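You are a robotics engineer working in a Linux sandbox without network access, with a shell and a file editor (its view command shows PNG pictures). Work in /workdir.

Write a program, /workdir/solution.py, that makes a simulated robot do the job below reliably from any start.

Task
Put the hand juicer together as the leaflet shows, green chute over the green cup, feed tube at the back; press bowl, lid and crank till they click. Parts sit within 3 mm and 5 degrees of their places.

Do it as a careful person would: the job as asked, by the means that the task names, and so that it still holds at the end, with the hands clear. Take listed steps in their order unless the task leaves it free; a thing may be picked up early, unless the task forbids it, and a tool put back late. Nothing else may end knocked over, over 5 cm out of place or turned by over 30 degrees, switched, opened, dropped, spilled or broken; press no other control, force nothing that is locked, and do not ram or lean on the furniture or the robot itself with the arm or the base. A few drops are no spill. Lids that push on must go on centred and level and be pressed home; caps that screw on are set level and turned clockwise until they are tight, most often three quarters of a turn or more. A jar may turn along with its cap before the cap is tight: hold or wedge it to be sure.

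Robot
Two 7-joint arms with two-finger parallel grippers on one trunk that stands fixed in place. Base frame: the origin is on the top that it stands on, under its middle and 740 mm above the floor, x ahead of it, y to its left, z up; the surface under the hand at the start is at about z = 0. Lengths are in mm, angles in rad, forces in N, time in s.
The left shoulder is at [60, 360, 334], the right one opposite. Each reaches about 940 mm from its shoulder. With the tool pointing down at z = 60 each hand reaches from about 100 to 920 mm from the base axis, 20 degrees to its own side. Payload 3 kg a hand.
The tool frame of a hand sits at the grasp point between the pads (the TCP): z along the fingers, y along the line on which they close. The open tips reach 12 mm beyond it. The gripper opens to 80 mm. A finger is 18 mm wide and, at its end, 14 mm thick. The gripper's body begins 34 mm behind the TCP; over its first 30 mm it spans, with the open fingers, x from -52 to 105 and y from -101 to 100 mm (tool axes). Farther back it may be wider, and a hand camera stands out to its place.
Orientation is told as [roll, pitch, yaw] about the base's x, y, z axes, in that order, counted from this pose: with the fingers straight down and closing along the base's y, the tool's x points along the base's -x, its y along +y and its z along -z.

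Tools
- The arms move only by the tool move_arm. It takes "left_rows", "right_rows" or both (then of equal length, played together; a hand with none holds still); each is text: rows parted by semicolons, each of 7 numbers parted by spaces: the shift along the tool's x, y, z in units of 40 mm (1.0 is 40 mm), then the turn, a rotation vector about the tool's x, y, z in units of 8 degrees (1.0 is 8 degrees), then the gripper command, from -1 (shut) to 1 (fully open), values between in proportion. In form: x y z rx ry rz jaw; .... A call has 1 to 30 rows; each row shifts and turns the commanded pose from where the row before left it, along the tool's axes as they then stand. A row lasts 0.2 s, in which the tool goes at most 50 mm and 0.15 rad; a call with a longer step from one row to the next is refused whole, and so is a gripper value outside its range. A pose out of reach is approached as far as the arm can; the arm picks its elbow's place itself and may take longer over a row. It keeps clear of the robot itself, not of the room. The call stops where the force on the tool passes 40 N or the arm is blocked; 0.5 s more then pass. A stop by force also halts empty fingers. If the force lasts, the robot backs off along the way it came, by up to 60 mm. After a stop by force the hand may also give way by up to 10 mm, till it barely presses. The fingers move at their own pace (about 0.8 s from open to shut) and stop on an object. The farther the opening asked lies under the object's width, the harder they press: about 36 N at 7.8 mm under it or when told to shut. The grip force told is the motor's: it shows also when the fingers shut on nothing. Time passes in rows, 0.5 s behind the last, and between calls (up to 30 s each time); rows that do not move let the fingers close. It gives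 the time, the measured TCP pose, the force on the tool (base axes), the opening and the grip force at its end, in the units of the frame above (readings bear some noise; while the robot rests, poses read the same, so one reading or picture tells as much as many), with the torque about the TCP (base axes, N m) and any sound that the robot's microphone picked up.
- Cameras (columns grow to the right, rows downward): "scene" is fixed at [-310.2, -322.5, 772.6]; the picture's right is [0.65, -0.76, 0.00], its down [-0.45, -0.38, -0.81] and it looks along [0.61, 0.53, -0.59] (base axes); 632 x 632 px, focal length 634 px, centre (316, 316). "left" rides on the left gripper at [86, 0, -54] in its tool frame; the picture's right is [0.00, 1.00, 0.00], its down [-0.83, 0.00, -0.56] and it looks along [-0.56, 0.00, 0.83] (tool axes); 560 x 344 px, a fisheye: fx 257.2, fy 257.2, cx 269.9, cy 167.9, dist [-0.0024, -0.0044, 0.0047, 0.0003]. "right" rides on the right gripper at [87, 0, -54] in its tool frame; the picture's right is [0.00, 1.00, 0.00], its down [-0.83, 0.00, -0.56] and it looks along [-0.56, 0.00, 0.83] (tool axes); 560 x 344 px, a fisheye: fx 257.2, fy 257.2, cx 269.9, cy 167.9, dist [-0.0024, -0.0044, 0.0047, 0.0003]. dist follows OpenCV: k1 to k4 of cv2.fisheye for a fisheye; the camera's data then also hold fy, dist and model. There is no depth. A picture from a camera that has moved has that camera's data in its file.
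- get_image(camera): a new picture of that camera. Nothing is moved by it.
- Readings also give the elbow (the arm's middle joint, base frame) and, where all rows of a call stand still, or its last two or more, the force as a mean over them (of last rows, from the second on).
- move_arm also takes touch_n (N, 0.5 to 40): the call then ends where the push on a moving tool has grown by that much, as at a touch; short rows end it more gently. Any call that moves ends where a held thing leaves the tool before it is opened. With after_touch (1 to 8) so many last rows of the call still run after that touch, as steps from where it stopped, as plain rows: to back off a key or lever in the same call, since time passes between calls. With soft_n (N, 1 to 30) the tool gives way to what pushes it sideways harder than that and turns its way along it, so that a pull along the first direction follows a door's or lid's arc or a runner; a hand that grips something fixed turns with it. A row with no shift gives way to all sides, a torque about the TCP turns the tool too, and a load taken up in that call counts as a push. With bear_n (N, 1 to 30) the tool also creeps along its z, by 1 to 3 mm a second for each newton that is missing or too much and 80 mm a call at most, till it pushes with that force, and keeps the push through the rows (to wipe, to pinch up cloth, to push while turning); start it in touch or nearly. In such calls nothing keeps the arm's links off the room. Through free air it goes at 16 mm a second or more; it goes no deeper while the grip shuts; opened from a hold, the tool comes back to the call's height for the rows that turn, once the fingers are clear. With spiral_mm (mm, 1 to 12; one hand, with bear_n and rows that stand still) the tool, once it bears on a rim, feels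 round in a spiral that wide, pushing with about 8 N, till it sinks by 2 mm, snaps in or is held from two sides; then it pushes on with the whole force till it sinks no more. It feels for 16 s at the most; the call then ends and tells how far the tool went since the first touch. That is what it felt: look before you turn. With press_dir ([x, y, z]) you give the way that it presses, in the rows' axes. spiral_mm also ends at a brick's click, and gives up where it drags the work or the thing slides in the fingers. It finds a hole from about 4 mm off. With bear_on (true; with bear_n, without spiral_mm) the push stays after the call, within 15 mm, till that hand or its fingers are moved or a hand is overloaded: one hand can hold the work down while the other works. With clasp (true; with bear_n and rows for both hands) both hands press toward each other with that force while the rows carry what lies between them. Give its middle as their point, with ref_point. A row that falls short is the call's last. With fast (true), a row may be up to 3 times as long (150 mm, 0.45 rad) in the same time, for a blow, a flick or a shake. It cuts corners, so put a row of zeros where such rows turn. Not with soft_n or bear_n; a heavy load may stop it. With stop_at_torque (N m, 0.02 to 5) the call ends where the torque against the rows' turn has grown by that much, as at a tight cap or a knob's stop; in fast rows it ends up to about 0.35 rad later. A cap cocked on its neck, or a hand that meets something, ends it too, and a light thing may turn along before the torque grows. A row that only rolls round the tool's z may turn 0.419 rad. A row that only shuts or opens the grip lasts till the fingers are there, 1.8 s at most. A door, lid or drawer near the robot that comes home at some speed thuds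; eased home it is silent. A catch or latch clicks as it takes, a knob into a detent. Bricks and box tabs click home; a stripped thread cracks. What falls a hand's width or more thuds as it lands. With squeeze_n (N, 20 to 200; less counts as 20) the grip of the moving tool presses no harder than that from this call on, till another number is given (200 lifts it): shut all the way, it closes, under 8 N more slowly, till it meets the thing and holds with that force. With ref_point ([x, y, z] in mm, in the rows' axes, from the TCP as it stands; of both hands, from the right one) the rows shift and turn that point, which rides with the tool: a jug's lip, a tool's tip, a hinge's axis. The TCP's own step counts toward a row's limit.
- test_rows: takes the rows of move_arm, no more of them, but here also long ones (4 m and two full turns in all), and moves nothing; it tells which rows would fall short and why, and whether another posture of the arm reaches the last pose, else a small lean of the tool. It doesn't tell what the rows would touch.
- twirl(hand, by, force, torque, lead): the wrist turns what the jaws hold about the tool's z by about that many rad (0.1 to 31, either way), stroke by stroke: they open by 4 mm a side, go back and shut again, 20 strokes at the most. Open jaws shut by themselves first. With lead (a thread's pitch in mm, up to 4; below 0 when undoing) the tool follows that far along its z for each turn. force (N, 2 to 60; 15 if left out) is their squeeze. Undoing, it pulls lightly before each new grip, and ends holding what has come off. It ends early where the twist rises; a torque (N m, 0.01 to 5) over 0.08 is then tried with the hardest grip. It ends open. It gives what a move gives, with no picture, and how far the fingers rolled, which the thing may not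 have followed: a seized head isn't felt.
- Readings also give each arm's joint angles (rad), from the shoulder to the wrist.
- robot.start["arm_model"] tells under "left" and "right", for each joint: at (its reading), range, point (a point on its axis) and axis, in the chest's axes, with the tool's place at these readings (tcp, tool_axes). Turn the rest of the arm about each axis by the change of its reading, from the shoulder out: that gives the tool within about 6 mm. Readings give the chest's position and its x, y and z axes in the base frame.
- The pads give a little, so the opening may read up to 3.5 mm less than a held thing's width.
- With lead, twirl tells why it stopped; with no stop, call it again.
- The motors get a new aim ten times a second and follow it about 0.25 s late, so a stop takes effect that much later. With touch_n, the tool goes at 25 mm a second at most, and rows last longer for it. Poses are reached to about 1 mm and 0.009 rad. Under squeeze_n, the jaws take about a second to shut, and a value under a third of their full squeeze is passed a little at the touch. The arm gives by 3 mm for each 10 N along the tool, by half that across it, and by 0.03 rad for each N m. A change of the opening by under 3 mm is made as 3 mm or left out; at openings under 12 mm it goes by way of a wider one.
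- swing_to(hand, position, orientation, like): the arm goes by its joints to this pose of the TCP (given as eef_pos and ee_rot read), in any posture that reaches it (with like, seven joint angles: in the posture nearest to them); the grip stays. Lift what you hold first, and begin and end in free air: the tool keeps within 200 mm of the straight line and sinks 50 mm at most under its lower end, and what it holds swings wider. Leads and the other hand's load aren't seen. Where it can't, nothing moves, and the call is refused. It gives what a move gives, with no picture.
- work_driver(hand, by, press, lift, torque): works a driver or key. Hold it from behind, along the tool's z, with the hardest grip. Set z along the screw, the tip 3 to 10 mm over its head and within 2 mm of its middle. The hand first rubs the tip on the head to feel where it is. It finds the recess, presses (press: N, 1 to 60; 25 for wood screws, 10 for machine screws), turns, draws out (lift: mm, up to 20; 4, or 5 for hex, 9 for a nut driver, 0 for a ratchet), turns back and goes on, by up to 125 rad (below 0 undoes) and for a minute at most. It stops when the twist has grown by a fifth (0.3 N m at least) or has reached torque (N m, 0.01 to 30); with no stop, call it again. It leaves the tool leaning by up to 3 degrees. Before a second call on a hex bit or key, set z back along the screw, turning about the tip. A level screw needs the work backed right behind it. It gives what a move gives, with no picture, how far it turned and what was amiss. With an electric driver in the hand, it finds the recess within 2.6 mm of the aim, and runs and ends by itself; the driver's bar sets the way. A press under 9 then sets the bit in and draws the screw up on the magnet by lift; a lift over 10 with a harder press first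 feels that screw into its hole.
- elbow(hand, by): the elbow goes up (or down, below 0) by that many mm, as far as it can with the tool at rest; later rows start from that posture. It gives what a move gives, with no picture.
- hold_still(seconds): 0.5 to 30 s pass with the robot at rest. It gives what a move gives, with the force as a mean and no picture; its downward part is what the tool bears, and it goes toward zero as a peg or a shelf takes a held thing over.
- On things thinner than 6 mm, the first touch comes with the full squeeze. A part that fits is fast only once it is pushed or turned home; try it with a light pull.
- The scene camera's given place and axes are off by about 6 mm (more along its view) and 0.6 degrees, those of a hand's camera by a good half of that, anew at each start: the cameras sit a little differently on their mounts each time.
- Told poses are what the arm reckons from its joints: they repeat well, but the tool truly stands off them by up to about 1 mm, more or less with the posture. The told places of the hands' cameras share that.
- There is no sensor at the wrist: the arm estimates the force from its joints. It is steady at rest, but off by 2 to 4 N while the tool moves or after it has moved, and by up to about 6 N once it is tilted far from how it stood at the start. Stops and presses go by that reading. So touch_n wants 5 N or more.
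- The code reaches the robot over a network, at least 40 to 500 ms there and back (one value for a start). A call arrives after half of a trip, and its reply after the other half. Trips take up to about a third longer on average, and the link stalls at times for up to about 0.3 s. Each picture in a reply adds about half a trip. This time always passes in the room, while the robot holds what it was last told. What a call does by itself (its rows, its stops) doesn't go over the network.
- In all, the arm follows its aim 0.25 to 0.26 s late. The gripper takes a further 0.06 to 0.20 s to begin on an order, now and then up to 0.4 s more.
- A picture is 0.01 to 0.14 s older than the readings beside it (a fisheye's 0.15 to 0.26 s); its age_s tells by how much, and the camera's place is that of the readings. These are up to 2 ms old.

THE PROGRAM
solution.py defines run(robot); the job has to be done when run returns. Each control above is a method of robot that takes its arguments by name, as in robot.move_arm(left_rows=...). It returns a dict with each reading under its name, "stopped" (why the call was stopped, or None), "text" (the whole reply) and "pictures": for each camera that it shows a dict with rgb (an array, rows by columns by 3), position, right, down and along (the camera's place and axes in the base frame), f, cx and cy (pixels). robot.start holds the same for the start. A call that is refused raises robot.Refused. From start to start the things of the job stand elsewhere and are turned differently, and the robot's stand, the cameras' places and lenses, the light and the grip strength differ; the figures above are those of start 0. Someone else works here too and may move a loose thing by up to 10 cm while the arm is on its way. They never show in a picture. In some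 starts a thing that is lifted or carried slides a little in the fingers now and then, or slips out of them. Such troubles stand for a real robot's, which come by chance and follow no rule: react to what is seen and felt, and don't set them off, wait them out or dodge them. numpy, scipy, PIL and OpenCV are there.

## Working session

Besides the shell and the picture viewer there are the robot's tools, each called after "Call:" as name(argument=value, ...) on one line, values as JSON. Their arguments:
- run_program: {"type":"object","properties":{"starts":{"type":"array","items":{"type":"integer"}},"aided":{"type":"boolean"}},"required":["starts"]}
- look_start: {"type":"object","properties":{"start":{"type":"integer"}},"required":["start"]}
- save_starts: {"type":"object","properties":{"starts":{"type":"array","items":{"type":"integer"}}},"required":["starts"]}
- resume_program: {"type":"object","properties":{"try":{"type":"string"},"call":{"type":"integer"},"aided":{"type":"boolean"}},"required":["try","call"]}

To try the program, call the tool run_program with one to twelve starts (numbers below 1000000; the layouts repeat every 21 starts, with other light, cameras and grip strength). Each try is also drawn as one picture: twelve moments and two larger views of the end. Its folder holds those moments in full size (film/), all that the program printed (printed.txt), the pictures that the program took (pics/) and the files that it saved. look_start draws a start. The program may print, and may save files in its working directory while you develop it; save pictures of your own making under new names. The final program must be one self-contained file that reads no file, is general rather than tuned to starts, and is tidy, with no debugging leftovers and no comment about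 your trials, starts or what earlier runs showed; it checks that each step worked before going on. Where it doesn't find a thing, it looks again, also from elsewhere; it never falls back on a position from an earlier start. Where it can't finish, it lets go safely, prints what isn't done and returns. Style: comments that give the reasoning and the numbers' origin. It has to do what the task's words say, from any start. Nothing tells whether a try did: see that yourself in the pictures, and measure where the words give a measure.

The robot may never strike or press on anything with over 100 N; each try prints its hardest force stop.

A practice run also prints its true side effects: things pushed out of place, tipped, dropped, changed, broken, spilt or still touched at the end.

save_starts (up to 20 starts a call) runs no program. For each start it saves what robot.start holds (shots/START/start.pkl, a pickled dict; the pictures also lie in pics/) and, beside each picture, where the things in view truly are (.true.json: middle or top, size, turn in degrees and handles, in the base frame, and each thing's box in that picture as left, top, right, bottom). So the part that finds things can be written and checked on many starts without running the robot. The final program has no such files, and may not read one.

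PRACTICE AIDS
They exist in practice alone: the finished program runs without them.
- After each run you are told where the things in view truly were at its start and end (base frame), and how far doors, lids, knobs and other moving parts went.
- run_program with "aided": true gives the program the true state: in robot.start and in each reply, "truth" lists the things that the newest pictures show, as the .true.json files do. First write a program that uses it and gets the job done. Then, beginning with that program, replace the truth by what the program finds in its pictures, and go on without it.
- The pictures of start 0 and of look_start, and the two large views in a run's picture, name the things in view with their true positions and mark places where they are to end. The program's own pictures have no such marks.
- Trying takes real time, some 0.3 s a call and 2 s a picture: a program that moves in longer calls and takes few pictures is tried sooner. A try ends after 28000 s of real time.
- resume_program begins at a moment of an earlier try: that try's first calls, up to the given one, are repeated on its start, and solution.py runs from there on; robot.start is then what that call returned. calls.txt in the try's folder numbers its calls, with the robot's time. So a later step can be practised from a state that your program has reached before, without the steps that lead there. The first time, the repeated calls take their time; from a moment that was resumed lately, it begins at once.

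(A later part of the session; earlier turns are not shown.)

```bash
cd /workdir; cat src/c_models.py src/d_view.py
```

```text
# ---------------------------------------------------------------------------------------------
# The juicer

# All sizes are measured on the parts. Each frame lies at the middle of the part's foot, and on the
# finished juicer all are turned like the stand's: x toward PULP, y toward the back.
CUP_REACH = 86.0
TUBE_OFFSET = 27.3
KNOB_REACH = 76.5


def cup(colour):
    return Shape(Tube(colour, 24.2, 0, 51.8, bore=24.0, top_radius=27.1), Tube(colour, 24.4, 0, 3))


COLUMN = [Tube("cream", 40.2, 12, 79.7, top_radius=36.1), Tube("cream", 36.1, 79.7, 82, top_radius=34.7),
          Tube("steel", 11, 82, 96.2), Tube("steel", 11, 96.2, 98, top_radius=9.5),
          Tube("steel", 5, 98, 114.7), Tube("steel", 5, 114.7, 116, top_radius=3.5)]
PLATE = [Box("cream", (-97.7, 97.7), (-52, 52), (0, 12)), Box("cream", (-125, 125), (-24.7, 24.7), (0, 12)),
         *[Tube("cream", 27.3, 0, 12, frame=pose((x, y, 0))) for x in (-97.7, 97.7) for y in (-24.7, 24.7)],
         Tube("green", 31, 12, 12.5, bore=25.5, frame=pose((CUP_REACH, 0, 0))),
         Tube("steel", 31, 12, 12.5, bore=25.5, frame=pose((-CUP_REACH, 0, 0)))]
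BOWL = [Tube("clear", 42, 0, 46.3, bore=39), Tube("clear", 40, 0, 3.7, bore=11.6)]
OUTLETS = [Box("green", (41.8, 73.9), (-13, 13), (1.5, 5.2)), Box("green", (41.8, 73.9), (10.2, 13), (1.5, 16.1)),
           Box("green", (41.8, 73.9), (-13, -10.2), (1.5, 16.1)),
           Tube("steel", 5.3, 42, 69.8, frame=pose((0, 0, 7.5), (0, -np.pi / 2, 0)))]
LID = [Tube("cream", 45.7, 0, 31.9, bore=42.5), Tube("cream", 43, 28, 31.9, bore=6.3)]
KNOB = [Tube("black", radius, foot, top, top_radius=top_radius, frame=pose((KNOB_REACH, 0, 0)))
        for radius, foot, top, top_radius in ((7.8, 29.2, 43, 11), (11, 43, 55.2, 11), (11, 55.2, 63, 7))]

SHAPES = {
    "stand": Shape(*PLATE, *COLUMN),
    "clear cup": cup("clear"),
    "green cup": cup("green"),
    "sieve": Shape(Tube("chrome", 28.5, 10.2, 17.7, bore=19.7), Tube("chrome", 21, 0, 10.2, bore=19.7),
                   Tube("chrome", 20, 0, 4)),
    "ring": Shape(Tube("orange", 23.8, 0, 3.8, bore=11.6)),
    "bowl": Shape(*BOWL, *OUTLETS),
    # The cage's six thin bars are left out, so that its turn needn't be known.
    "cage": Shape(Tube("green", 37.8, 0, 7.1, bore=34.1), Tube("green", 37.8, 40.7, 52, bore=34.1)),
    "strainer": Shape(Tube("black", 29, 51.8, 61.2, bore=25.5), Tube("mesh", 25.3, 0, 51.8, top_radius=27.5)),
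    "auger": Shape(Tube("brown", 19.3, 0, 48.7, top_radius=19.5), Tube("steel", 6, 48.7, 74.3),
                   Tube("steel", 4, 74.3, 94.5)),
    "washer": Shape(Tube("white", 14, 0, 4.3, bore=6.6)),
    "lid": Shape(*LID, Tube("cream", 18.5, 31.9, 51.4, bore=15.4, frame=pose((0, TUBE_OFFSET, 0)))),
    "pusher": Shape(Tube("green", 18.3, 18, 30), Tube("green", 18.3, 30, 32.1, top_radius=16.5),
                    Tube("green", 14.4, 1.4, 18)),
    "crank": Shape(Tube("steel", 7.3, 0, 30.9), Box("steel", (0, 83.5), (-6, 6), (24, 29.2)), *KNOB),
}
# The things that aren't round, each with a round piece by which it is first spotted.
CORES = {"stand": Shape(*COLUMN), "bowl": Shape(*BOWL), "lid": Shape(*LID), "crank": Shape(*KNOB)}

# Middle and spread of each colour, as logarithms of brightness, red / green and blue / green.
TONES = {
    "black": ((3.8, 0.1, -0.17), (0.8, 0.2, 0.3)), "brown": ((4.0, 0.34, -0.43), (0.7, 0.18, 0.3)),
    "clear": ((4.95, 0.07, -0.2), (0.4, 0.13, 0.18)), "cream": ((5.25, 0.04, -0.12), (0.35, 0.1, 0.14)),
    "green": ((4.3, -0.38, -0.7), (0.9, 0.27, 0.36)), "orange": ((4.75, 0.57, -0.84), (0.55, 0.24, 0.34)),
    "steel": ((4.9, 0.05, -0.12), (0.8, 0.15, 0.2)), "mesh": ((3.5, 0.17, -0.26), (0.9, 0.18, 0.25)),
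    "white": ((5.3, -0.03, -0.02), (0.35, 0.1, 0.12)), "chrome": ((5.0, 0.0, -0.04), (0.8, 0.08, 0.12)),
    "blue": ((5.0, -0.3, 0.08), (0.6, 0.1, 0.12)),
}

# Where the parts' feet end up in the stand's frame, in the leaflet's order.
SEATS = {
    "clear cup": (-CUP_REACH, 0, 12), "green cup": (CUP_REACH, 0, 12), "sieve": (-CUP_REACH, 0, 54),
    "ring": (0, 0, 82), "bowl": (0, 0, 86), "cage": (0, 0, 90), "strainer": (0, 0, 90), "auger": (0, 0, 98),
    "washer": (0, 0, 148), "lid": (0, 0, 126), "pusher": (0, TUBE_OFFSET, 160), "crank": (0, 0, 174),
}
# Till they are pressed, these rest so much higher.
PROUD = {"bowl": 1.3, "lid": 2.2, "crank": 1.7}
# These have no guide that centres them.
UNGUIDED = ("clear cup", "green cup", "sieve")


def finger_boxes(width):
    """Both fingers at an opening, in the tool's frame: pad and tip, slanted shank, and root."""
    spans = [((0, 14), (-6, 12)), ((6, 21), (-20, -6)), ((4, 26), (-36, -20))]
    return [Box("hand", (-9, 9), sorted(side * (width / 2 + np.array(ys))), zs)
            for side in (-1, 1) for ys, zs in spans]


# The corners of a black pad as its hand's camera sees them, counted from the pad's face.
PAD_CORNERS = [(-7.7, 0.3, -6.5), (-7.7, 7.75, -6.5), (9.9, 8.9, -5.8), (9.9, 8.85, 8.0), (9.9, 1.3, 8.0)]
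# The gripper's body, which widens away from the fingers, the box on its back and the camera on its stalk.
BODY_BOXES = [Box("hand", (-20, 20), (-101, 101), (-55, -34)), Box("hand", (-31, 31), (-104, 104), (-105, -55)),
              Box("hand", (-54, -20), (-18, 18), (-88, -48)), Box("hand", (72, 106), (-14, 14), (-78, -42)),
              Box("hand", (25, 80), (-6, 6), (-90, -62))]


# ---------------------------------------------------------------------------------------------
# Pictures

# Brightness and two colour differences: clear plastic differs from the wood mostly in colour.
OPPONENT = np.array([[1 / 3, 1 / 3, 1 / 3], [0.7, -0.7, 0], [0.45, 0.45, -0.9]], np.float32)
# Beyond this many px from the middle the fisheye's picture fades to black.
LENS_RADIUS = 268
# The slope (share of the brightness per px) at which an edge counts half; the grain gives a third of it.
HALF_EDGE = 0.02


def sample(image, pixels):
    """Bilinear samples of an image at pixel places of any shape."""
    flat = pixels.reshape(-1, 2).astype(np.float32)
    rows = np.resize(flat, (len(flat) // 1024 + 1, 1024, 2))
    values = cv2.remap(image, rows, None, cv2.INTER_LINEAR)
    return values.reshape(-1, *image.shape[2:])[:len(flat)].reshape(*pixels.shape[:-1], *image.shape[2:])


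class Mount:
    """Where a hand's camera sits: as told, and the correction that its own pictures call for."""

    def __init__(self):
        self.readings = []
        self.fix = np.eye(4)

    def learn(self, tool, camera):
        self.readings.append(inverse(tool) @ camera)
        mean = np.mean(self.readings, 0)
        self.told = pose(mean[:3, 3], rotvec(mean))

    def calibrate(self, views):
        """Moves the camera till the finger pads lie where they show, in views with one opening.
        Returns whether the pads were found."""
        # The brightest of all pictures wipes out the room and leaves the black pads.
        merged = View({**views[0].picture, "rgb": np.max([view.rgb for view in views], 0)}, self, 0)
        merged.hand = []
        half = np.mean([view.width for view in views]) / 2
        pads = Wire(*[[(x, side * (half + y), z) for x, y, z in PAD_CORNERS] for side in (-1, 1)])
        fit = Fit([merged], pads, np.eye(4), [3, 3, 4, 0.004, 0.004, 0.005], self.told @ self.fix, carried=True)
        if fit.score > 0.55:
            self.fix = inverse(self.told) @ inverse(fit.frame) @ self.told @ self.fix
        return fit.score > 0.55


class View:
    """One picture of a hand's camera, with the geometry to look things up in it."""

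    def __init__(self, picture, mount, width):
        self.picture, self.rgb = picture, picture["rgb"]
        self.mount, self.width = mount, width
        axes = np.array([picture["right"], picture["down"], picture["along"]]).T
        self.told = pose(picture["position"], Rotation.from_matrix(axes).as_rotvec())
        self.focal, self.centre = float(picture["f"]), np.array([picture["cx"], picture["cy"]], np.float32)
        self.lens = [*map(float, picture["dist"][::-1]), 1.0]
        self.hand = finger_boxes(width) + BODY_BOXES[:2]
        # The shape and pose of what the hand holds, once they are known.
        self.load = []
        self.smooth = cv2.GaussianBlur(self.rgb.astype(np.float32), (0, 0), 0.7)

    @cached_property
    def slopes(self):
        """Slopes count relative to the brightness round about, so that edges in shadow count as much."""
        level = cv2.GaussianBlur(self.smooth.mean(2), (0, 0), 5)[..., None] + 40
        return [np.gradient(self.smooth @ OPPONENT.T, axis=axis) / level for axis in (1, 0)]

    @cached_property
    def grain(self):
        """The edges' directions as doubled angles, so that those of a texture cancel out. They are
        blurred over about 2 mm on the table, half the step of a search."""
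        by_x, by_y = self.slopes
        doubled = np.dstack([(by_y ** 2 - by_x ** 2).sum(2), -2 * (by_x * by_y).sum(2)])
        doubled /= (by_x ** 2 + by_y ** 2).sum(2, keepdims=True) + HALF_EDGE ** 2
        return cv2.GaussianBlur(doubled, (0, 0), 1.6 * self.focal / max(self.told[2, 3], 200))

    @cached_property
    def tones(self):
        # 8 is added since the grain would rule the colour of what is nearly black.
        red, green, blue = np.moveaxis(self.smooth + 8, 2, 0)
        return np.log(np.dstack([(red + green + blue) / 3, red / green, blue / green]))

    def share_of(self, colour):
        """The share of the picture that has one of the TONES."""
        middle, width = TONES[colour]
        return (length((self.tones - middle) / width) < 2).mean()

    @property
    def camera(self):
        return self.told @ self.mount.fix

    @property
    def tool(self):
        """The tool's pose. The camera's told pose is free of the noise that the tool's reading bears."""
        return self.told @ inverse(self.mount.told)

    def project(self, points):
        into = inverse(self.camera).astype(np.float32)
        local = np.asarray(points, np.float32) @ into[:3, :3].T + into[:3, 3]
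        off_axis = np.hypot(local[..., 0], local[..., 1]) + 1e-6
        angle = np.arctan2(off_axis, local[..., 2])
        bent = self.focal * angle * np.polyval(np.float32(self.lens), angle * angle)
        return self.centre + local[..., :2] * (bent / off_axis)[..., None]

    def rays(self, pixels):
        offset = (pixels - self.centre) / self.focal
        angle = bent = length(offset)
        for _ in range(3):
            angle = bent / np.polyval(self.lens, angle * angle)
        local = np.concatenate([unit(offset) * np.sin(angle)[..., None], np.cos(angle)[..., None]], -1)
        return local @ self.camera[:3, :3].T

    def frames(self, pixels, border=3):
        """Which pixel places lie in the lit part of the picture."""
        size = np.array(self.rgb.shape[1::-1])
        inside = ((pixels > border) & (pixels < size - 1 - border)).all(-1)
        return inside & (length(pixels - size / 2) < LENS_RADIUS)

    def behind_hand(self, points, margin):
        into = inverse(self.tool)
        points, eye = apply(into, points), apply(into, self.camera[:3, 3])
        return sum((box.blocks(points, eye, -margin) for box in self.hand), np.zeros(len(points))) > 0

    def shows(self, points, others=()):
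        """Which points are in the picture and hidden neither by the hand nor by the other things."""
        shown = self.frames(self.project(points)) & ~self.behind_hand(points, 1.5)
        eye = self.camera[:3, 3]
        for shape, frame in [*others, *self.load]:
            if shown.any():
                into = inverse(frame)
                local, local_eye = apply(into, points[shown]), apply(into, eye)
                if length(np.cross(unit(local - local_eye), shape.middle - local_eye)).min() < shape.reach:
                    shown[shown] = ~shape.hides(local, local_eye)
        return shown


# ---------------------------------------------------------------------------------------------
# Fitting shapes to pictures

# A shape's edges err together (light, rounded corners), so this many samples count as one measurement.
SAMPLES_PER_MEASURE = 6


class Trace:
    """A shape's visible edges in one view, and how edge-like the picture is along each one's normal."""

    def __init__(self, view, shape, frame, reach, others=()):
        eye = view.camera[:3, 3]
        points, tangents, against = shape.outline(apply(inverse(frame), eye))
        points, tangents = apply(frame, points), tangents @ frame[:3, :3].T
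        self.whole = len(points)
        shown = view.shows(points, others)
        self.points, tangents, self.against = points[shown], tangents[shown], against[shown]
        self.pixels = view.project(self.points)
        along = view.project(self.points + tangents) - self.pixels
        self.weights = np.minimum(length(along) * EDGE_STEP / 3, 1) * np.where(self.against, 1, 0.6)
        along = unit(along)
        self.normals = along[:, ::-1] * (1, -1)
        # px along the normal for each mm that a point moves in space
        across = unit(np.cross(self.points - eye, tangents))
        self.levers = across * ((view.project(self.points + across) - self.pixels) * self.normals).sum(1)[:, None]
        self.offsets = spread(-reach, reach, 0.5)
        places = self.pixels[:, None] + self.offsets[:, None] * self.normals[:, None]
        by_x, by_y = (sample(slope, places) for slope in view.slopes)
        crossing, running = (length(by_x * way[:, None, :1] + by_y * way[:, None, 1:])
                             for way in (self.normals, along))
        self.slope = crossing
        self.strength = crossing ** 2 / (crossing ** 2 + 4 * running ** 2 + HALF_EDGE ** 2)

    def peaks(self):
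        """Where along the normals the edges lie (px, between samples), and how strong they are."""
        before, here, after = self.slope[:, :-2], self.slope[:, 1:-1], self.slope[:, 2:]
        is_peak = (here > before) & (here >= after)
        between = 0.25 * (after - before) / np.where(is_peak, 2 * here - before - after, 1)
        return self.offsets[1:-1] + between * is_peak, self.strength[:, 1:-1] * is_peak

    def ridges(self, blur):
        """The peaks as a profile again, each spread over about blur px."""
        places, strengths = self.peaks()
        best = np.zeros_like(self.slope)
        span = int(4 * blur) + 1
        padded_places, padded = (np.pad(a, ((0, 0), (span + 1, span + 1))) for a in (places, strengths))
        for start in range(2 * span + 1):
            window = slice(start, start + best.shape[1])
            bell = np.exp(-0.5 * ((padded_places[:, window] - self.offsets) / blur) ** 2)
            best = np.maximum(best, padded[:, window] * bell)
        return best

    def pull(self, moved, blur):
        """For edges moved by so many px: where the picture wants them, and how firmly (0 to 1)."""
        places, strengths = self.peaks()
        votes = strengths * np.exp(-0.5 * ((places - moved[:, None]) / blur) ** 2)
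        total = votes.sum(1) + 1e-9
        return (votes * places).sum(1) / total, total / (total + 0.25)

    def by_motion(self, frame):
        """px for each mm and rad that the thing moves along and about the axes of frame."""
        arms = np.cross(self.points - frame[:3, 3], self.levers)
        return np.hstack([self.levers @ frame[:3, :3], arms @ frame[:3, :3]])

    def support(self):
        return (self.weights * self.ridges(0.9)[:, len(self.offsets) // 2]).sum()


def settle(traces, jacobians, errors, sigmas, blurs):
    """The step of the unknowns that brings the traced edges onto the pictures' edges, and its
    covariance. errors tells how far the unknowns already are from what is expected of them."""
    step = np.zeros(len(sigmas))
    for blur in blurs:
        normal, right = np.diag(sigmas ** -2.0), -errors / sigmas ** 2
        for trace, jacobian in zip(traces, jacobians):
            wanted, firmness = trace.pull(jacobian @ step, blur)
            weighted = jacobian.T * (trace.weights * firmness / (SAMPLES_PER_MEASURE * 0.5 ** 2))
            normal += weighted @ jacobian
            right += weighted @ wanted
        step = np.linalg.solve(normal, right)
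    return step, np.linalg.inv(normal)


def moved_by(frame, axes, step):
    """frame after a step (shift and turn) along and about the given axes."""
    return axes @ pose(step[:3], step[3:]) @ inverse(axes) @ frame


class Fit:
    """The pose of a shape that suits some views best, near an expected pose.

    sigmas are the doubts about that pose along and about the given axes (by default its own).
    With carried, the poses are in the tool's frame. score is the share of the visible edges that the
    pictures bear out, last_score the same for the last picture alone, and shown the share of the edges
    that the best view has sight of."""

    def __init__(self, views, shape, frame, sigmas, axes=None, others=(), carried=False):
        sigmas = np.array(sigmas, float)
        axes = frame if axes is None else axes
        bases = [view.tool if carried else np.eye(4) for view in views]

        def trace_all(step, reach):
            placed = moved_by(frame, axes, step)
            pivot = shifted(axes, axes[:3, :3] @ step[:3])
            traces = [Trace(view, shape, base @ placed, reach, others) for view, base in zip(views, bases)]
            return traces, [trace.by_motion(base @ pivot) for trace, base in zip(traces, bases)]

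        step = self.search(trace_all, sigmas)
        for blurs in ((1.5, 1.2, 1.0, 1.0), (1.0, 0.8, 0.7, 0.7)):
            more, self.covariance = settle(*trace_all(step, 4), step, sigmas, blurs)
            step = step + more
        traces = trace_all(step, 3)[0]
        self.step, self.frame = step, moved_by(frame, axes, step)
        self.shown = max(len(trace.points) / max(trace.whole, 1) for trace in traces)
        supports, weights = np.transpose([(trace.support(), trace.weights.sum()) for trace in traces])
        self.score, self.last_score = supports.sum() / max(weights.sum(), 20), supports[-1] / max(weights[-1], 20)

    @staticmethod
    def search(trace_all, sigmas):
        """The best of many random steps, drawn ever closer round the best ones so far. Plain descent
        would catch on the wrong edge of a thin wall."""
        traces, jacobians = trace_all(np.zeros(6), 1)
        jacobian = np.vstack(jacobians)
        if not len(jacobian):
            return np.zeros(6)
        reach = np.clip(np.ceil(2.5 * np.percentile(length(jacobian * sigmas), 80)), 4, 40)
        traces = trace_all(np.zeros(6), reach)[0]
        weights = np.concatenate([trace.weights for trace in traces])
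        some = slice(None, None, len(weights) // 400 + 1)
        ridges = np.vstack([trace.ridges(1.1) for trace in traces])[some] * weights[some, None]
        ridges[:, [0, -1]] = 0
        random = np.random.default_rng(0)
        best = np.zeros((1, 6))
        for scale in (1.3, 0.5, 0.25, 0.12, 0.06):
            steps = np.vstack([best, random.choice(best, 1200) + random.normal(size=(1200, 6)) * sigmas * scale])
            columns = np.clip(np.rint(2 * (steps @ jacobian[some].T + reach)), 0, ridges.shape[1] - 1).astype(int)
            scores = ridges[np.arange(len(ridges)), columns].sum(1) / weights[some].sum()
            best = steps[np.argsort(0.002 * ((steps / sigmas) ** 2).sum(1) - scores)[:12]]
        return best[0]
```

```bash
cd /workdir; cat src/e_find.py src/f_arm.py
```

```text
# ---------------------------------------------------------------------------------------------
# Finding things

def average(views, shape, frames, judge, mind_hand=True):
    """For many poses of a shape: the mean of judge's verdicts over the views that show it, the near
    ones counting most. Where no view shows it well, the mean fades to nothing."""
    middles = apply(frames, [shape.middle])[:, 0]
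    totals, weights = np.zeros(len(frames)), np.full(len(frames), 0.15)
    for view in views:
        eye = view.camera[:3, 3]
        nearness = np.minimum(400 / length(middles - eye), 1) ** 3
        shown = np.flatnonzero((nearness > 0.25) & view.frames(view.project(middles), 10))
        if mind_hand:
            shown = shown[~view.behind_hand(middles[shown], 2)]
        for batch in np.array_split(shown, len(shown) // 2000 + 1):
            if len(batch):
                turns, places = np.float32(frames[batch, :3, :3]), np.float32(frames[batch, None, :3, 3])
                eyes = np.float32((eye - places) @ turns)[:, 0]
                totals[batch] += nearness[batch] * judge(view, shape, turns.transpose(0, 2, 1), places, eyes)
        weights[shown] += nearness[shown]
    return totals / weights


def by_colour(view, shape, turns, places, eyes):
    """The share of the shape's near side that has its colour in the picture."""
    points, normals = np.float32(shape.skin[shape.swatches]), np.float32(shape.normals[shape.swatches])
    middle, width = np.float32([TONES[colour] for colour in shape.colours[shape.swatches]]).transpose(1, 0, 2)
    tones = sample(view.tones, view.project(points @ turns + places))
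    facing = np.maximum(unit(eyes) @ normals.T, 0) + 0.01
    return (facing * np.exp(-0.25 * length((tones - middle) / width) ** 2)).sum(1) / facing.sum(1)


def by_edges(view, shape, turns, places, eyes):
    """How well the picture's edges run along the shape's outline."""
    points, tangents, weights = shape.sketch(eyes)
    points = points @ turns + places
    pixels = view.project(points)
    x, y = np.moveaxis(view.project(points + tangents @ turns) - pixels, 2, 0)
    grain = sample(view.grain, pixels)
    along = (grain[..., 0] * (x * x - y * y) + grain[..., 1] * 2 * x * y) / (x * x + y * y + 1e-6)
    return (weights * along).sum(1) / weights.sum(1)


def likeness(views, shape, frames):
    return average(views, shape, frames, by_edges) * average(views, shape, frames, by_colour)


def distinct(places, scores, count, apart):
    """The indices of the best places among many, such that they lie well apart."""
    order, chosen = np.argsort(-scores), []
    while len(order) and len(chosen) < count:
        chosen.append(order[0])
        order = order[length(places[order] - places[order[0]]) > apart]
    return chosen


def settled(shape, frame):
    """The nearby pose in which a thing lies on a level top, and on the table if it is close to that. None
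    if there is no such pose."""
    if (floor := shape.floor_near(-frame[2, :3], 0.25)) is None:
        return None
    frame = about(apply(frame, shape.middle), [np.cross(UP, frame[:3, :3] @ floor)])[0] @ frame
    lowest = apply(frame, shape.points)[:, 2].min()
    return shifted(frame, -lowest * UP * (lowest < 6))


def flipped(shape, frame):
    return frame @ about(shape.middle, [(np.pi, 0, 0)])[0]


@cache
def rests(name, tumbled):
    """The ways in which a thing may rest with its core's middle over the origin, but for turns about
    the core's axis."""
    shape, core = SHAPES[name], CORES.get(name, SHAPES[name])
    # Each is a tilt and that middle's height. The ring and the washer lie on pads of the draining board,
    # and the crank may stand on its peg there, or lean on the board, or lie with its knob on it.
    stances = [(0, core.middle[2]), *{"ring": [(0, 20)], "washer": [(0, 20)],
                                      "crank": [(0, 32), (0, 58), (np.pi / 2, 23)]}.get(name, ())]
    for normal in shape.floors[0] if tumbled and name not in ("ring", "washer") else ():
        floor = shape.floor_near(normal, 0.5)
        tilt, height = np.arccos(-floor[2]), (shape.points @ floor).max() - core.middle @ floor
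        if floor @ normal > 0.999 and all(abs(tilt - other) > 0.25 or abs(height - level) > 6 for other, level in stances):
            stances.append((tilt, height))
    return np.array([yawed(yaw, height * UP) @ pose(turn=(tilt, 0, 0)) @ pose(-core.middle) for tilt, height in stances
                     for yaw in (spread(0, 2 * np.pi, 0.53)[1:] if np.sin(tilt) > 0.1 else [0])])


def restings(name, place):
    """Poses in which a thing may be put down at a place."""
    shape = SHAPES[name]
    frames = [np.eye(4)]
    if name == "crank":
        frames = [settled(shape, pose(turn=(side * np.pi / 2, 0, 0))) for side in (1, -1)] + frames
    return [yawed(yaw, place) @ shifted(frame, -apply(frame, shape.middle) * (1, 1, 0))
            for frame in frames for yaw in (spread(0, 2 * np.pi, np.pi / 4)[1:] if name in CORES else [0])]


def refined(views, name, frames, tumbled):
    """The likeliest pose of a thing near any of the given ones, by random steps from the best so far."""
    shape, core = SHAPES[name], CORES.get(name, SHAPES[name])
    doubts = [2, 2, 3, 0.12, 0.12, 0.12] if tumbled else [1.5, 1.5, 0, 0, 0, 0.04]
    random = np.random.default_rng(0)
    for scale in (1, 1, 0.6, 0.3, 0):
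        sunk = apply(frames, shape.points[::8])[..., 2].min(1) < -6
        frames = frames[np.argsort(sunk - likeness(views, shape, frames))[:40]]
        steps = random.normal(size=(600, 6)) * doubts * scale
        more = shifted(random.choice(frames, 600) @ about(core.middle, steps[:, 3:]), steps[:, :3])
        frames = np.vstack([frames, more])
    return frames[0]


def candidates(views, name, places, tumbled=False, weigh=lambda points: 1):
    """The likeliest poses of a thing that rests at one of the places. weigh tells how likely these are."""
    shape, core, ways = SHAPES[name], CORES.get(name, SHAPES[name]), rests(name, tumbled)
    # The colour is cheap to judge and little changed by a turn, so it thins out the places first.
    by_height = {round(apply(way, core.middle)[2] / 8): way for way in ways}.values()
    colours = np.max([average(views, core, shifted(np.tile(way, (len(places), 1, 1)), places), by_colour)
                      for way in by_height], 0)
    places = places[np.argsort(-colours * weigh(places))[:min((colours > 0.3).sum(), 40000 // len(ways))]]
    if not len(places):
        return []
    frames = shifted(np.tile(ways, (len(places), 1, 1, 1)), places[:, None]).reshape(-1, 4, 4)
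    chosen = distinct(apply(frames, [core.middle])[:, 0], likeness(views, core, frames) * weigh(frames[:, :3, 3]), 6, 15)
    if core is shape and not tumbled:
        return list(frames[chosen])
    spins = about(core.middle, spread(0, 2 * np.pi, 0.07 if name in CORES else 7)[1:, None] * UP)
    return [refined(views, name, shifted((ways[:, None] @ spins).reshape(-1, 4, 4), places[index // len(ways)]), tumbled)
            for index in chosen]


def showing(views, shape, frame, count):
    """The nearest views among those that show a thing."""
    middle = apply(frame, [shape.middle])
    views = [view for view in views if view.shows(middle)[0]]
    return sorted(views, key=lambda view: length(view.camera[:3, 3] - middle[0]))[:count]


def sighting(views, name, frame, doubt=2.0, others=(), tumbled=False):
    """A resting thing fitted near a pose (doubt: how near, in mm), with merit telling how surely it is that."""
    shape = SHAPES[name]

    def fit_near(frame, tilt):
        # A round thing's turn about its own axis can't be told.
        turn = 0.05 if name in CORES or abs(frame[2, 2]) < 0.99 else 1e-4
        rise = 0.7 if tilt < 0.01 and apply(frame, shape.points)[:, 2].min() < 6 else 2.5
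        return Fit(views, shape, frame, [doubt, doubt, rise, tilt, tilt, turn], pose(apply(frame, shape.middle)), others)

    fit = free = fit_near(frame, 0.06 if tumbled else 0.004)
    # A picture from above hardly shows a slope, so the thing is taken to lie flat if that suits as well.
    for rest in (settled(shape, near) for near in (frame, free.frame) if tumbled):
        if rest is not None and (flat := fit_near(rest, 0.004)).score > fit.score - 0.05 * (fit is free):
            fit = flat
    # A few edges of a thing that is mostly hidden fit almost anywhere.
    colour = average(views, shape, fit.frame[None], by_colour, mind_hand=False)[0]
    fit.merit = fit.score * min(fit.shown / 0.7, 1) * colour
    return fit


# ---------------------------------------------------------------------------------------------
# Arms

# move_arm's units, and steps a little under its limits of 50 mm and 0.15 rad a row.
ROW_MM, ROW_RAD = 40.0, np.radians(8)
STEP_MM, STEP_RAD = 45.0, 0.14
FULLY_OPEN = 80.0
# The gripper's body and the last joint, in the tool's frame. The points lie too close for the auger's pin to pass.
BODY = np.float32(Shape(*BODY_BOXES, Tube("hand", 48, -290, -105)).cloud(11))
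# The forearm, in a frame at the wrist with x toward the elbow. Along z, the wrist's axis, it
# stands far out toward the robot's middle.
FOREARM = np.float32(Shape(Tube("hand", 53, -56, 130), Box("hand", (0, 150), (-45, 45), (45, 125)),
                           Tube("hand", 60, 110, 250, frame=pose(turn=(0, np.pi / 2, 0)))).cloud(13))


class Kinematics:
    """An arm's joints, to tell comfortable tool poses from strained ones for many poses at once."""

    # Elbow up, forearm sloping down, fingers straight down.
    PLAIN = np.array([0, 0.2, 0, 2.2, 0, 1.15, 0])

    def __init__(self, model, chest):
        self.at, self.axes = np.array(model["at"]), unit(np.array(model["axis"]))
        self.points = apply(chest, model["point"])
        self.low, self.high = np.array(model["range"]).T
        self.tool = chest @ pose(model["tcp"], Rotation.from_matrix(np.transpose(model["tool_axes"])).as_rotvec())
        self.shoulder = self.points[0]

    def chain(self, angles):
        """For each set of joint angles: the tool's pose, and a point and the direction of each axis."""
        frames = np.tile(np.eye(4), (len(angles), 1, 1))
        points, axes = [], []
        for point, axis, turns in zip(self.points, self.axes, (angles - self.at).T):
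            points.append(frames[:, :3, :3] @ point + frames[:, :3, 3])
            axes.append(frames[:, :3, :3] @ axis)
            frames = frames @ about(point, turns[:, None] * axis)
        return frames @ self.tool, np.stack(points, 1), np.stack(axes, 1)

    def hull(self, angles):
        """For each set of joint angles: points on the arm from the fingers' roots to near the elbow."""
        tools, points, axes = self.chain(angles)
        # The left arm is the right one's mirror image.
        mirror = np.sign(self.shoulder[1])
        x, z = mirror * axes[:, 4], -mirror * axes[:, 5]
        forearms = FOREARM @ np.float32(np.stack([x, np.cross(z, x), z], 1)) + np.float32(points[:, None, 5])
        return np.hstack([np.float32(apply(tools, BODY)), forearms])

    def distance(self, point):
        return length((point - self.shoulder)[:2])

    def bearing(self, tools):
        return np.arctan2(tools[..., 1, 3] - self.shoulder[1], tools[..., 0, 3] - self.shoulder[0])

    def solve(self, tools):
        """Joint angles for the poses, with the elbow as upright as may be, and how strained each
        posture is (infinite where there is none)."""
        angles = np.tile(self.PLAIN, (len(tools), 1))
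        up_first, up_last = np.sign(self.chain(angles[:1])[2][0, [0, 6], 2])
        angles[:, 0] = up_first * self.bearing(tools)
        roll = up_last * (np.arctan2(-tools[:, 0, 1], tools[:, 1, 1]) - self.bearing(tools))
        middle = (self.low[6] + self.high[6]) / 2
        angles[:, 6] = middle + wrap(roll - middle)
        for _ in range(20):
            now, points, axes = self.chain(angles)
            # 300 mm weigh as much as a rad.
            jacobian = np.concatenate([np.cross(axes, now[:, None, :3, 3] - points) / 300, axes], 2)
            error = np.hstack([(tools - now)[:, :3, 3] / 300, rotvec(tools @ inverse(now))])
            beyond = angles - np.clip(angles, self.low + 0.1, self.high - 0.1)
            springs = 0.3 * (beyond != 0) + 2e-4 * (np.arange(7) == 2)
            slack = np.where(beyond != 0, beyond, angles)
            normal = jacobian @ jacobian.transpose(0, 2, 1) + (springs + 2e-3)[..., None] * np.eye(7)
            step = np.linalg.solve(normal, jacobian @ error[..., None] - (springs * slack)[..., None])[..., 0]
            angles += step / np.maximum(1, np.abs(step).max(1, keepdims=True) / 0.4)
        margins = np.hstack([angles - self.low, self.high - angles])
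        strain = 4 * np.exp(-margins / 0.12).sum(1) + angles[:, 2] ** 2 + 0.15 * angles[:, 4] ** 2
        return angles, np.where((length(error) < 0.004) & (margins.min(1) > 0.07), strain, np.inf)

    def between(self, start, goal):
        """Joint angles that lead evenly from one pose to another: round the arm's own foot, and the
        way round that the wrist can take."""
        first, last = self.solve(np.array([start, goal]))[0]
        return np.linspace(first, last, int(np.abs(last - first).max() / 0.045) + 2)

    def stages(self, start, goal, count):
        """The two poses and some on the way between them, at most count steps of 0.045 rad apart."""
        angles = self.between(start, goal)
        return np.array([start, *self.chain(angles[spread(0, len(angles) - 1, count).astype(int)])[0][1:-1], goal])


def rows_between(start, way, step_mm, step_rad):
    """The shifts and turns, in the tool's axes, that lead from a pose straight through the given ones."""
    rows = []
    for goal in way:
        shift, turn = goal[:3, 3] - start[:3, 3], rotvec(inverse(start) @ goal)
        count = int(max(1, np.ceil(length(shift) / step_mm), np.ceil(length(turn) / step_rad)))
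        for done in range(count):
            axes = (start @ pose(turn=turn * done / count))[:3, :3]
            rows.append([*(shift @ axes / count / ROW_MM), *(turn / count / ROW_RAD)])
        start = goal
    return rows


class Arm:
    def __init__(self, robot, side, readings):
        """readings is the dict of the latest readings, which both arms keep up to date."""
        self.robot, self.side, self.readings = robot, side, readings
        chest = pose(readings["chest position"], Rotation.from_matrix(np.transpose(readings["chest axes"])).as_rotvec())
        self.kinematics = Kinematics(readings["arm_model"][side], chest)
        self.mount = Mount()
        # Rows count from the commanded pose, which the robot doesn't tell: it is kept track of here.
        self.aim = self.tool
        self.opening = FULLY_OPEN
        self.clicked = False
        # Poses at which something went wrong, so that they and their like are shunned.
        self.snags = []

    def read(self, name):
        return np.array(self.readings[f"{self.side}_{name}"])

    @property
    def tool(self):
        return pose(self.read("eef_pos"), Rotation.from_euler("xyz", self.read("ee_rot")).as_rotvec()) @ FINGERS_DOWN

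    @property
    def width(self):
        return float(self.read("width"))

    def text(self, rows):
        jaw = self.opening / FULLY_OPEN * 2 - 1
        return {f"{self.side}_rows": ";".join(" ".join(f"{value:.5f}" for value in [*row, jaw]) for row in rows)}

    def note(self, reply):
        """Takes in a reply. Returns whether the call ran to its end."""
        self.readings.update(reply)
        self.clicked |= any(word in reply.get("heard", "") for word in ("snap", "click"))
        if reply["stopped"] or any("out of reach" in key for key in reply):
            # The robot then takes the place where it is for the commanded one.
            self.aim = self.tool
            return False
        return True

    def play(self, rows, **options):
        """Runs rows in as many calls as it takes. Returns whether all of them ran to their end."""
        return all(self.note(self.robot.move_arm(**self.text(rows[first:first + 30]), **options))
                   for first in range(0, len(rows), 30))

    def arrived(self, goal):
        gap = inverse(goal) @ self.tool
        # In free air a gap means that the count has gone astray; under a load it is the arm's give.
        astray = (length(gap[:3, 3]) > 2.5 or length(rotvec(gap)) > 0.015) and length(self.read("ft_force")) < 9
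        self.aim = self.tool if astray else goal
        return length(gap[:3, 3]) < 6

    def move(self, *way, step=STEP_MM, **options):
        """Goes straight from pose to pose. Returns whether it got to the last one."""
        return self.play(rows_between(self.aim, way, step, STEP_RAD), **options) and self.arrived(way[-1])

    def swing(self, goal):
        """Goes to a pose by the joints, and so ends in the posture that the plans reckon with: on long
        ways by rows the elbow wanders off sideways. Returns whether it got there."""
        turn = Rotation.from_matrix((goal @ inverse(FINGERS_DOWN))[:3, :3]).as_euler("xyz")
        try:
            reply = self.robot.swing_to(hand=self.side, position=goal[:3, 3].tolist(), orientation=turn.tolist(),
                                        like=self.kinematics.solve(goal[None])[0][0].tolist())
        except self.robot.Refused:
            return self.move(*self.kinematics.stages(self.aim, goal, 3)[1:])
        return self.note(reply) and self.arrived(goal)

    def grip(self, opening, **options):
        self.opening = opening
        self.play([[0] * 6], **options)

    def reaches(self, way):
        """Asks the robot whether it can follow the poses; it also knows about its mast and other arm."""
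        try:
            reply = self.robot.test_rows(**self.text(rows_between(self.aim, way, np.inf, np.inf)))
        except self.robot.Refused:
            return False
        return not any("fall short" in key for key in reply)

    def look(self):
        # A picture is up to 0.26 s old, so the arm has to have been at rest for that long.
        self.play([[0] * 6])
        view = View(self.robot.get_image(camera=self.side)["pictures"][self.side], self.mount, self.width)
        self.mount.learn(self.tool, view.told)
        # The joints' friction holds the tool some 0.7 mm off its aim; from here on rows make up for that.
        self.aim = view.tool
        return view

    def station(self, bearing, radius, height, pitch=0.0):
        """A tool pose told from the arm's foot, with the hand's camera looking outward."""
        return tool_at(self.kinematics.shoulder * (1, 1, 0) + radius * heading(bearing) + height * UP, bearing, pitch)
```

```bash
cd /workdir; cat src/g_room.py src/h_plan.py
```

```text
# ---------------------------------------------------------------------------------------------
# The room

# The wall behind the leaflets is too bare to be matched in pictures; it stands this far ahead.
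BACK_WALL = 745.0
# The heights of the leaflets, which are the tallest things on the bench, of the auger, which is the
# tallest loose part, and of the draining board.
TALLEST, TALLEST_PART, BOARD = 270.0, 95.0, 11.0


def depth_points(first, second):
    """Points on everything that two views, one beside the other, both show within 560 mm."""
    eye, across = first.camera[:3, 3], second.camera[:3, 3] - first.camera[:3, 3]
    along = unit(np.cross(across, first.camera[:3, 1]))
    axes = np.array([unit(across), np.cross(along, unit(across)), along])
    focal, columns, rows = 240, np.arange(-470, 370), np.arange(-190, 190)
    rays = np.dstack([*np.meshgrid(columns / focal, rows / focal), np.ones((len(rows), len(columns)))]) @ axes
    pixels = [view.project(view.camera[:3, 3] + rays) for view in (first, second)]
    matcher = cv2.StereoSGBM_create(0, 112, 5, 600, 3600, 1, 31, 12, 150, 1, cv2.STEREO_SGBM_MODE_HH)
    shifts = matcher.compute(*(np.uint8(sample(view.smooth, at)) for view, at in zip((first, second), pixels))) / 16
    points = eye + rays * (focal * length(across) / np.maximum(shifts, 1))[..., None]
    sound = (length(points - eye) < 560) & first.frames(pixels[0], 6)
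    for view in (first, second):
        sound[sound] = ~view.behind_hand(points[sound], 5)
    return points[ndimage.binary_erosion(sound, iterations=2)]


def disc(radius):
    return cv2.getStructuringElement(cv2.MORPH_ELLIPSE, (2 * radius + 1, 2 * radius + 1))


class Room:
    """A map of heights over the bench: the juicer's parts from their shapes, all else from stereo pictures."""

    CELL, CORNER, SIZE = 2.0, np.array([-200, -620]), (520, 820)
    # mm by which the map is widened. The first is for the fingers, the second for the rest of the arm;
    # coming within the others only counts against a pose.
    MARGINS = (2, 4, 10, 20)

    def __init__(self, feet):
        self.feet = feet
        self.things = {}
        self.clouds = {name: shape.cloud(2.5) for name, shape in SHAPES.items()}
        self.places = lattice(*(self.CORNER[k] + self.CELL * (np.arange(self.SIZE[k]) + 0.5) for k in (0, 1)), [0])
        self.places = self.places.reshape(*self.SIZE, 3)
        # Till it has been seen, all of the bench counts as taken.
        self.fixed = np.full(self.SIZE, TALLEST, np.float32)
        self.bare = self.covered = self.mats = np.zeros(self.SIZE, bool)

    def cells(self, points):
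        return tuple(np.clip((points[..., k] - self.CORNER[k]) / self.CELL, 0, self.SIZE[k] - 1).astype(int) for k in (0, 1))

    def tops(self, points, blank=0.0):
        """The highest of the points in each cell."""
        heights = np.full(self.SIZE, blank, np.float32)
        np.maximum.at(heights, self.cells(points), points[:, 2])
        return heights

    def footprint(self, names, margin):
        """The cells within margin of some things."""
        covered = np.zeros(self.SIZE, np.uint8)
        for name in names:
            covered[self.cells(apply(self.things[name], self.clouds[name]))] = 1
        return cv2.dilate(np.uint8(ndimage.binary_fill_holes(cv2.dilate(covered, disc(1)))), disc(int(margin / self.CELL))) > 0

    def warmth(self, view):
        """log(red / blue) of each cell as a view shows it."""
        pixels = view.project(self.places + BOARD * UP)
        return np.where(view.frames(pixels, 10), sample(view.tones[..., 1] - view.tones[..., 2], pixels), np.nan)

    def learn_ground(self, views):
        """Tells flat things by their colour, counted from that of the wood round the stand: the other
        kits' grey mats are bluer by about 0.45, the draining board by 0.9."""
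        warmth = np.array([self.warmth(view) for view in views])
        warmth -= np.nanmedian(warmth[:, length(self.places - self.things["stand"][:3, 3]) < 300])
        self.bare = ndimage.binary_closing((np.abs(warmth) < 0.22).sum(0) > 2, iterations=2)
        # The board is over 60 mm wide and the mats over 110 mm; no part hides that much wood but the stand.
        others = np.uint8(~self.bare & ~self.footprint(["stand"], 14))
        self.covered, self.mats = (cv2.morphologyEx(others, cv2.MORPH_OPEN, disc(size)) > 0 for size in (7, 23))

    def homeliness(self, point):
        """How likely a place is for a part of this kit: they lie round their stand, and not on a mat."""
        apart = length(point - self.things["stand"][:3, 3]) if "stand" in self.things else 0
        return (1 - 0.6 * self.mats[self.cells(point)]) / (1 + (apart / 650) ** 6)

    def learn_heights(self, views):
        """Maps all but the juicer's parts and the arms from views that come in pairs."""
        clouds = [depth_points(*pair) for pair in zip(views[::2], views[1::2])]
        maps = np.sort([cv2.dilate(self.tops(cloud[cloud[:, 2] < 330], -1000), disc(2)) for cloud in clouds], 0)
        # A false match makes a speck in mid air, which no second pair bears out.
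        heights = np.where(maps[-2] > -1000, maps[-2], maps[-1])
        unseen = heights == -1000
        # Matching smears a thing over its surroundings, the lower the farther out.
        heights[self.footprint(self.things, 12) | self.footprint(self.things, 32) & (heights < 42)] = 0
        for foot in self.feet:
            heights[length(self.places - foot) < 140] = 0
        # Of the mast, only its foot and bracket belong on the map.
        heights = np.where(self.places[..., 0] < 120, np.minimum(heights, 135), heights)
        # What is hidden is taken to be like its surroundings, and behind a leaflet as tall as its top.
        heights = heights[tuple(ndimage.distance_transform_edt(heights == -1000, return_indices=True)[1])]
        behind = np.maximum.accumulate((heights > 100) & (self.places[..., 0] > 500))
        heights = np.maximum(heights, np.maximum.accumulate(behind * np.where(unseen, TALLEST, heights)))
        # Matching errs by up to 20 mm on bare wood, by up to 45 mm in specks of a few square cm (60 cells),
        # and by any amount in smaller ones.
        patches, count = ndimage.label(heights > 24)
        sizes, peaks = np.bincount(patches.ravel()), ndimage.maximum(heights, patches, range(count + 1))
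        is_speck = (sizes < 60) & (peaks < 45) | (sizes < 25) & (peaks < TALLEST_PART)
        flat = BOARD * (self.covered & ~self.footprint(self.things.keys() - {"ring", "washer", "crank"}, 14))
        # Matching also blunts thin tops by about 10 mm.
        self.fixed = np.where((patches > 0) & ~is_speck[patches], heights + 10, flat).astype(np.float32)

    def doubt_round(self, name):
        """Wipes what is low off the map round a part. It may be the part's own smear, and a hand that
        meets something there stops at the touch."""
        smear = self.footprint([name], 45) & (self.fixed < TALLEST_PART + 10)
        self.fixed[smear] = BOARD * self.covered[smear]

    def heights(self, without=None, things=None):
        clouds = [apply(frame, self.clouds[name]) for name, frame in (things or self.things).items() if name != without]
        return np.maximum(self.fixed, self.tops(np.vstack([*clouds, np.empty((0, 3))])))

    def open_places(self, name, count):
        """Places on the bare table, well apart, with the most room for a thing and for the hand round it."""
        free = self.bare & (self.heights(without=name) == 0) & (self.places[..., 0] > 120)
        for foot in self.feet:
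            free &= length(self.places - foot) > 230
        room = ndimage.distance_transform_edt(free) * self.CELL
        places, room = self.places[room > SHAPES[name].reach + 5], room[room > SHAPES[name].reach + 5]
        merits = np.minimum(room, 110) - 0.15 * length(places - self.things["stand"][:3, 3])
        return places[distinct(places, merits, count, 90)]

    def widened(self, heights):
        return [cv2.dilate(heights, disc(int(margin / self.CELL))) for margin in self.MARGINS]

    def depth(self, tops, points):
        """By how much each set of points has to rise to lie above a map."""
        return np.maximum(tops[self.cells(points)] - points[..., 2], 0).max(-1)

    def gaps(self, points):
        """How far points stay outside the room that the robot keeps free round its arms' feet, waists and
        shoulders and round its mast."""
        girth = np.interp(points[..., 2], (130, 150, 220, 260), (98, 72, 72, 100))
        return np.min([length(points[..., :2] - foot[:2]) - girth for foot in self.feet] + [length(points[..., :2]) - 35], 0)

    def crowding(self, maps, fingers, body):
        """For many sets of points on the fingers and on the rest of the arm: how cramped they are,
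        and infinity where they can't come straight down to their place."""
        points = np.concatenate([fingers, body], 1)
        cells, heights = self.cells(points), points[..., 2]
        is_body, is_hand = (np.arange(points.shape[1]) >= fingers.shape[1],
                            np.arange(points.shape[1]) < fingers.shape[1] + len(BODY))
        below = [widened[cells] for widened in maps]
        gaps = np.minimum(self.gaps(points), BACK_WALL - points[..., 0])
        # The robot swings its forearm clear of itself where it can, and is asked about that later.
        blocked = (heights < np.where(is_body, below[1] + 3, below[0])) | is_hand & (gaps < -8) | (points[..., 0] > BACK_WALL)
        cost = 0
        for margin, tops in zip(self.MARGINS[1:], below[1:]):
            close = (tops > 0) & (heights < tops + margin / 2) | (gaps < margin) | is_body & (heights < margin)
            cost = cost + np.sqrt(close.sum(1)) * 0.5 / margin
        return np.where(blocked.any(1), np.inf, cost)


# ---------------------------------------------------------------------------------------------
# Grasps

FINGERTIPS = 12.0
# The fingers clear a part by half of this on each side as they come and go.
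PLAY = 16.0
# The hand looks at a part from these heights above its grasp.
HIGH_LOOK, LOW_LOOK = 90.0, 40.0


@cache
def finger_points(opening):
    return Shape(*finger_boxes(opening)).cloud(4)


class Grip:
    """A way to hold a part: across width, at a point of its frame that may lie wall mm beside the given one.

    reach is how far the fingertips go past that point. yaws and pitches turn the tool within the part's
    frame, after the turn of roll about its x. gap is how far above its seat the part may be let go, and
    cost what speaks against this grip where another would do."""

    def __init__(self, width, point, reach=9.0, wall=0.0, gap=2.0, cost=0.0, roll=0.0,
                 yaws=spread(0, 2 * np.pi, 0.262)[1:], pitches=(0, 0.3, -0.3, 0.55, -0.55, 0.8, -0.8, 1.05, -1.05)):
        self.width, self.gap, self.cost = width, gap, cost
        self.opening = min(width + PLAY, FULLY_OPEN)
        # The wide parts are thin-walled or of rubber, and get the lightest grip; the others get all of it.
        self.squeeze = 20 if width > 40 else 200
        families = [(pitch, side) for pitch in pitches for side in {wall, -wall}]
        # Where little room is left under the point, a leaning tool meets it with its pads' lowest corner.
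        spots = [(-6 * np.clip(pitch / 0.45, -1, 1) * (reach < 5), 0, FINGERTIPS - reach) for pitch, _ in families]
        # In the tool's frame: the gripped point, with z along the gripped cylinder and y across the jaws.
        self.pivots = [pose(spot) @ inverse(tool_at((0, 0, 0), 0, pitch)) for (pitch, _), spot in zip(families, spots)]
        self.tools = np.array([[pose(point, (roll, 0, 0)) @ yawed(yaw) @ pose((0, side, 0)) @ inverse(pivot)
                                for yaw in yaws] for (_, side), pivot in zip(families, self.pivots)])

    def holds(self, width):
        """Whether the jaws have the part at this opening. The pads give by up to 3.5 mm."""
        return max(self.width - 5, 1) < width < self.width + 2.5


ACROSS, ALONG, ALL_ROUND = (0, np.pi), (np.pi / 2, -np.pi / 2), spread(-2.4, 2.4, 0.15)
# Held by its very rim, a cup leaves the hand more room above the column.
CUP_GRIPS = [Grip(53.5, (0, 0, 44)), Grip(53.8, (0, 0, 48), reach=3.7, cost=1)]
GRIPS = {
    "stand": [Grip(22, (0, 0, 91), reach=6)],
    "clear cup": CUP_GRIPS,
    "green cup": CUP_GRIPS,
    "sieve": [Grip(57, (0, 0, 13.5), reach=3.7)],
    # The fingertips come down on the column, or on the strainer's rim, before these two are home.
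    "ring": [Grip(47, (0, 0, 1.9), reach=3.7, gap=4.5)],
    "washer": [Grip(27.5, (0, 0, 2.2), reach=3.7, gap=8)],
    # These two are too wide for the jaws and are pinched by their walls.
    "bowl": [Grip(3.3, (0, 0, 38), wall=40.5)],
    "cage": [Grip(3.3, (0, 0, 48), reach=3.7, wall=36)],
    "strainer": [Grip(57.5, (0, 0, 58), reach=3.7)],
    "auger": [Grip(8, (0, 0, 85))],
    "lid": [Grip(37, (0, TUBE_OFFSET, 46))],
    "pusher": [Grip(36, (0, 0, 24.5), reach=3.7)],
    # By its knob: the hand's pitch about the crank's arm then sets a lying crank upright. The grips on
    # its hub and its arm serve to pull it into the open first.
    "crank": [Grip(22, (KNOB_REACH, 0, 49), reach=6.5, yaws=ALONG, pitches=ALL_ROUND),
              Grip(14.6, (0, 0, 10), reach=5.5, yaws=ALONG, pitches=ALL_ROUND),
              *[Grip(5.2, (38, 0, 26.6), reach=6.5, roll=roll, yaws=ACROSS) for roll in ALONG]],
}
# Presses are planned like grasps: the fingertips come down on the bowl's rim, on the lid to both sides
# of its middle, and, shut, on the crank's hub.
PRESSES = {name: Grip(opening - PLAY, (0, 0, top + 3), reach=0, pitches=(0, 0.3, -0.3))
           for name, opening, top in (("bowl", 72, 46.3), ("lid", 50, 31.9), ("crank", 0, 30.9))}


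def above_table(tools, opening):
    """Tool poses raised, by 5 mm at the most, till the fingertips clear the table."""
    lowest = apply(tools, lattice((-9, 9), np.array([-1, 1]) * (opening / 2 + 14), [FINGERTIPS]))[..., 2].min(-1)
    return shifted(tools, np.clip(1.2 - lowest, 0, 5)[..., None] * UP)


def kinship(tools, other):
    """From 1 for tool poses that are like another down to 0 for those some 60 mm or 0.8 rad off."""
    turns = length(rotvec((inverse(other) @ tools).reshape(-1, 4, 4))).reshape(tools.shape[:-2])
    return np.exp(-(length((tools - other)[..., :3, 3]) / 40) ** 2 - (turns / 0.5) ** 2)


def effort(room, maps, arm, tools, opening):
    """How awkward it is for an arm to come down to each of many poses."""
    flat = tools.reshape(-1, 4, 4)
    lean = tilt_of(flat @ FINGERS_DOWN)
    # The right arm waits ahead of its own foot, where the left one can't come close.
    near_other = np.maximum(-60 - flat[:, 1, 3], 0) / 100 * (arm.side == "left")
    # A camera that looks out level can't judge how far off things are.
    low_camera = 8 * np.maximum(np.arccos(-flat[:, 2, :3] @ unit(np.array([-0.56, 0, 0.83]))) - 1.15, 0)
    costs = np.where(lean < 1.5, lean * (0.6 + lean) + near_other + low_camera, np.inf)
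    usable = np.flatnonzero(np.isfinite(costs))
    for height in (HIGH_LOOK, 0):
        if not len(usable):
            return costs.reshape(tools.shape[:-2])
        angles, strain = arm.kinematics.solve(shifted(flat[usable], height * UP))
        costs[usable] += strain / 2
        usable, angles = usable[np.isfinite(strain)], angles[np.isfinite(strain)]
    costs[usable] += room.crowding(maps, apply(flat[usable], finger_points(opening)), arm.kinematics.hull(angles))
    for snag in arm.snags:
        costs += 3 * kinship(flat, snag)
    return costs.reshape(tools.shape[:-2])


class Spot:
    """A pose of a part, and how awkward each grasp is there for each arm: to take the part or, with
    leaving, to let it go. things stands in for the room's, if they will lie elsewhere by then."""

    def __init__(self, room, arms, name, frame, leaving=False, grips=None, things=None):
        self.name, self.frame, self.leaving = name, frame, leaving
        self.is_seat = self.is_held = False
        heights, cloud = room.heights(name, things), apply(frame, room.clouds[name])
        self.maps = room.widened(heights if leaving else np.maximum(heights, room.tops(cloud)))
        # How high above its place the part has to start, to be clear of what it goes onto or into.
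        self.entry = room.depth(self.maps[1], cloud)
        self.costs = {(arm, grip): effort(room, self.maps, arm, self.tools(grip), grip.opening)
                      for arm in arms for grip in grips or GRIPS[name]}

    @property
    def cost(self):
        return min(costs.min() for costs in self.costs.values())

    def tools(self, grip):
        return shifted(above_table(self.frame @ grip.tools, grip.opening), self.leaving * grip.gap * UP)

    def strike(self, arm, grip, pick):
        """Rules a grasp out, and puts its like off."""
        self.costs[arm, grip] += 0.7 * kinship(self.tools(grip), self.tools(grip)[pick])
        self.costs[arm, grip][pick] = np.inf


class Carry:
    """The best way to carry a part from one spot to another. A round part may be turned on its way."""

    def __init__(self, start, goal, busy_arm=None):
        self.name, self.spots, self.cost = start.name, (start, goal), np.inf
        for arm, grip in (key for key in start.costs if key in goal.costs):
            # A change of arms takes time, so it has to be worth something.
            extra = grip.cost + 0.4 * (arm is not busy_arm)
            totals = start.costs[arm, grip][:, :, None] + goal.costs[arm, grip][:, None] + extra
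            if self.name in CORES:
                totals = np.where(np.eye(totals.shape[1], dtype=bool), totals, np.inf)
            if totals.min() < self.cost:
                family, first, second = np.unravel_index(totals.argmin(), totals.shape)
                self.cost, self.arm, self.grip, self.picks = totals.min(), arm, grip, [(family, first), (family, second)]

    def holding(self):
        """The start as it is once the part has been taken: only this grasp is left."""
        spot = copy.copy(self.spots[0])
        costs = np.full(self.grip.tools.shape[:2], np.inf)
        costs[self.picks[0]] = 0
        spot.costs, spot.is_held = {(self.arm, self.grip): costs}, True
        return spot
```

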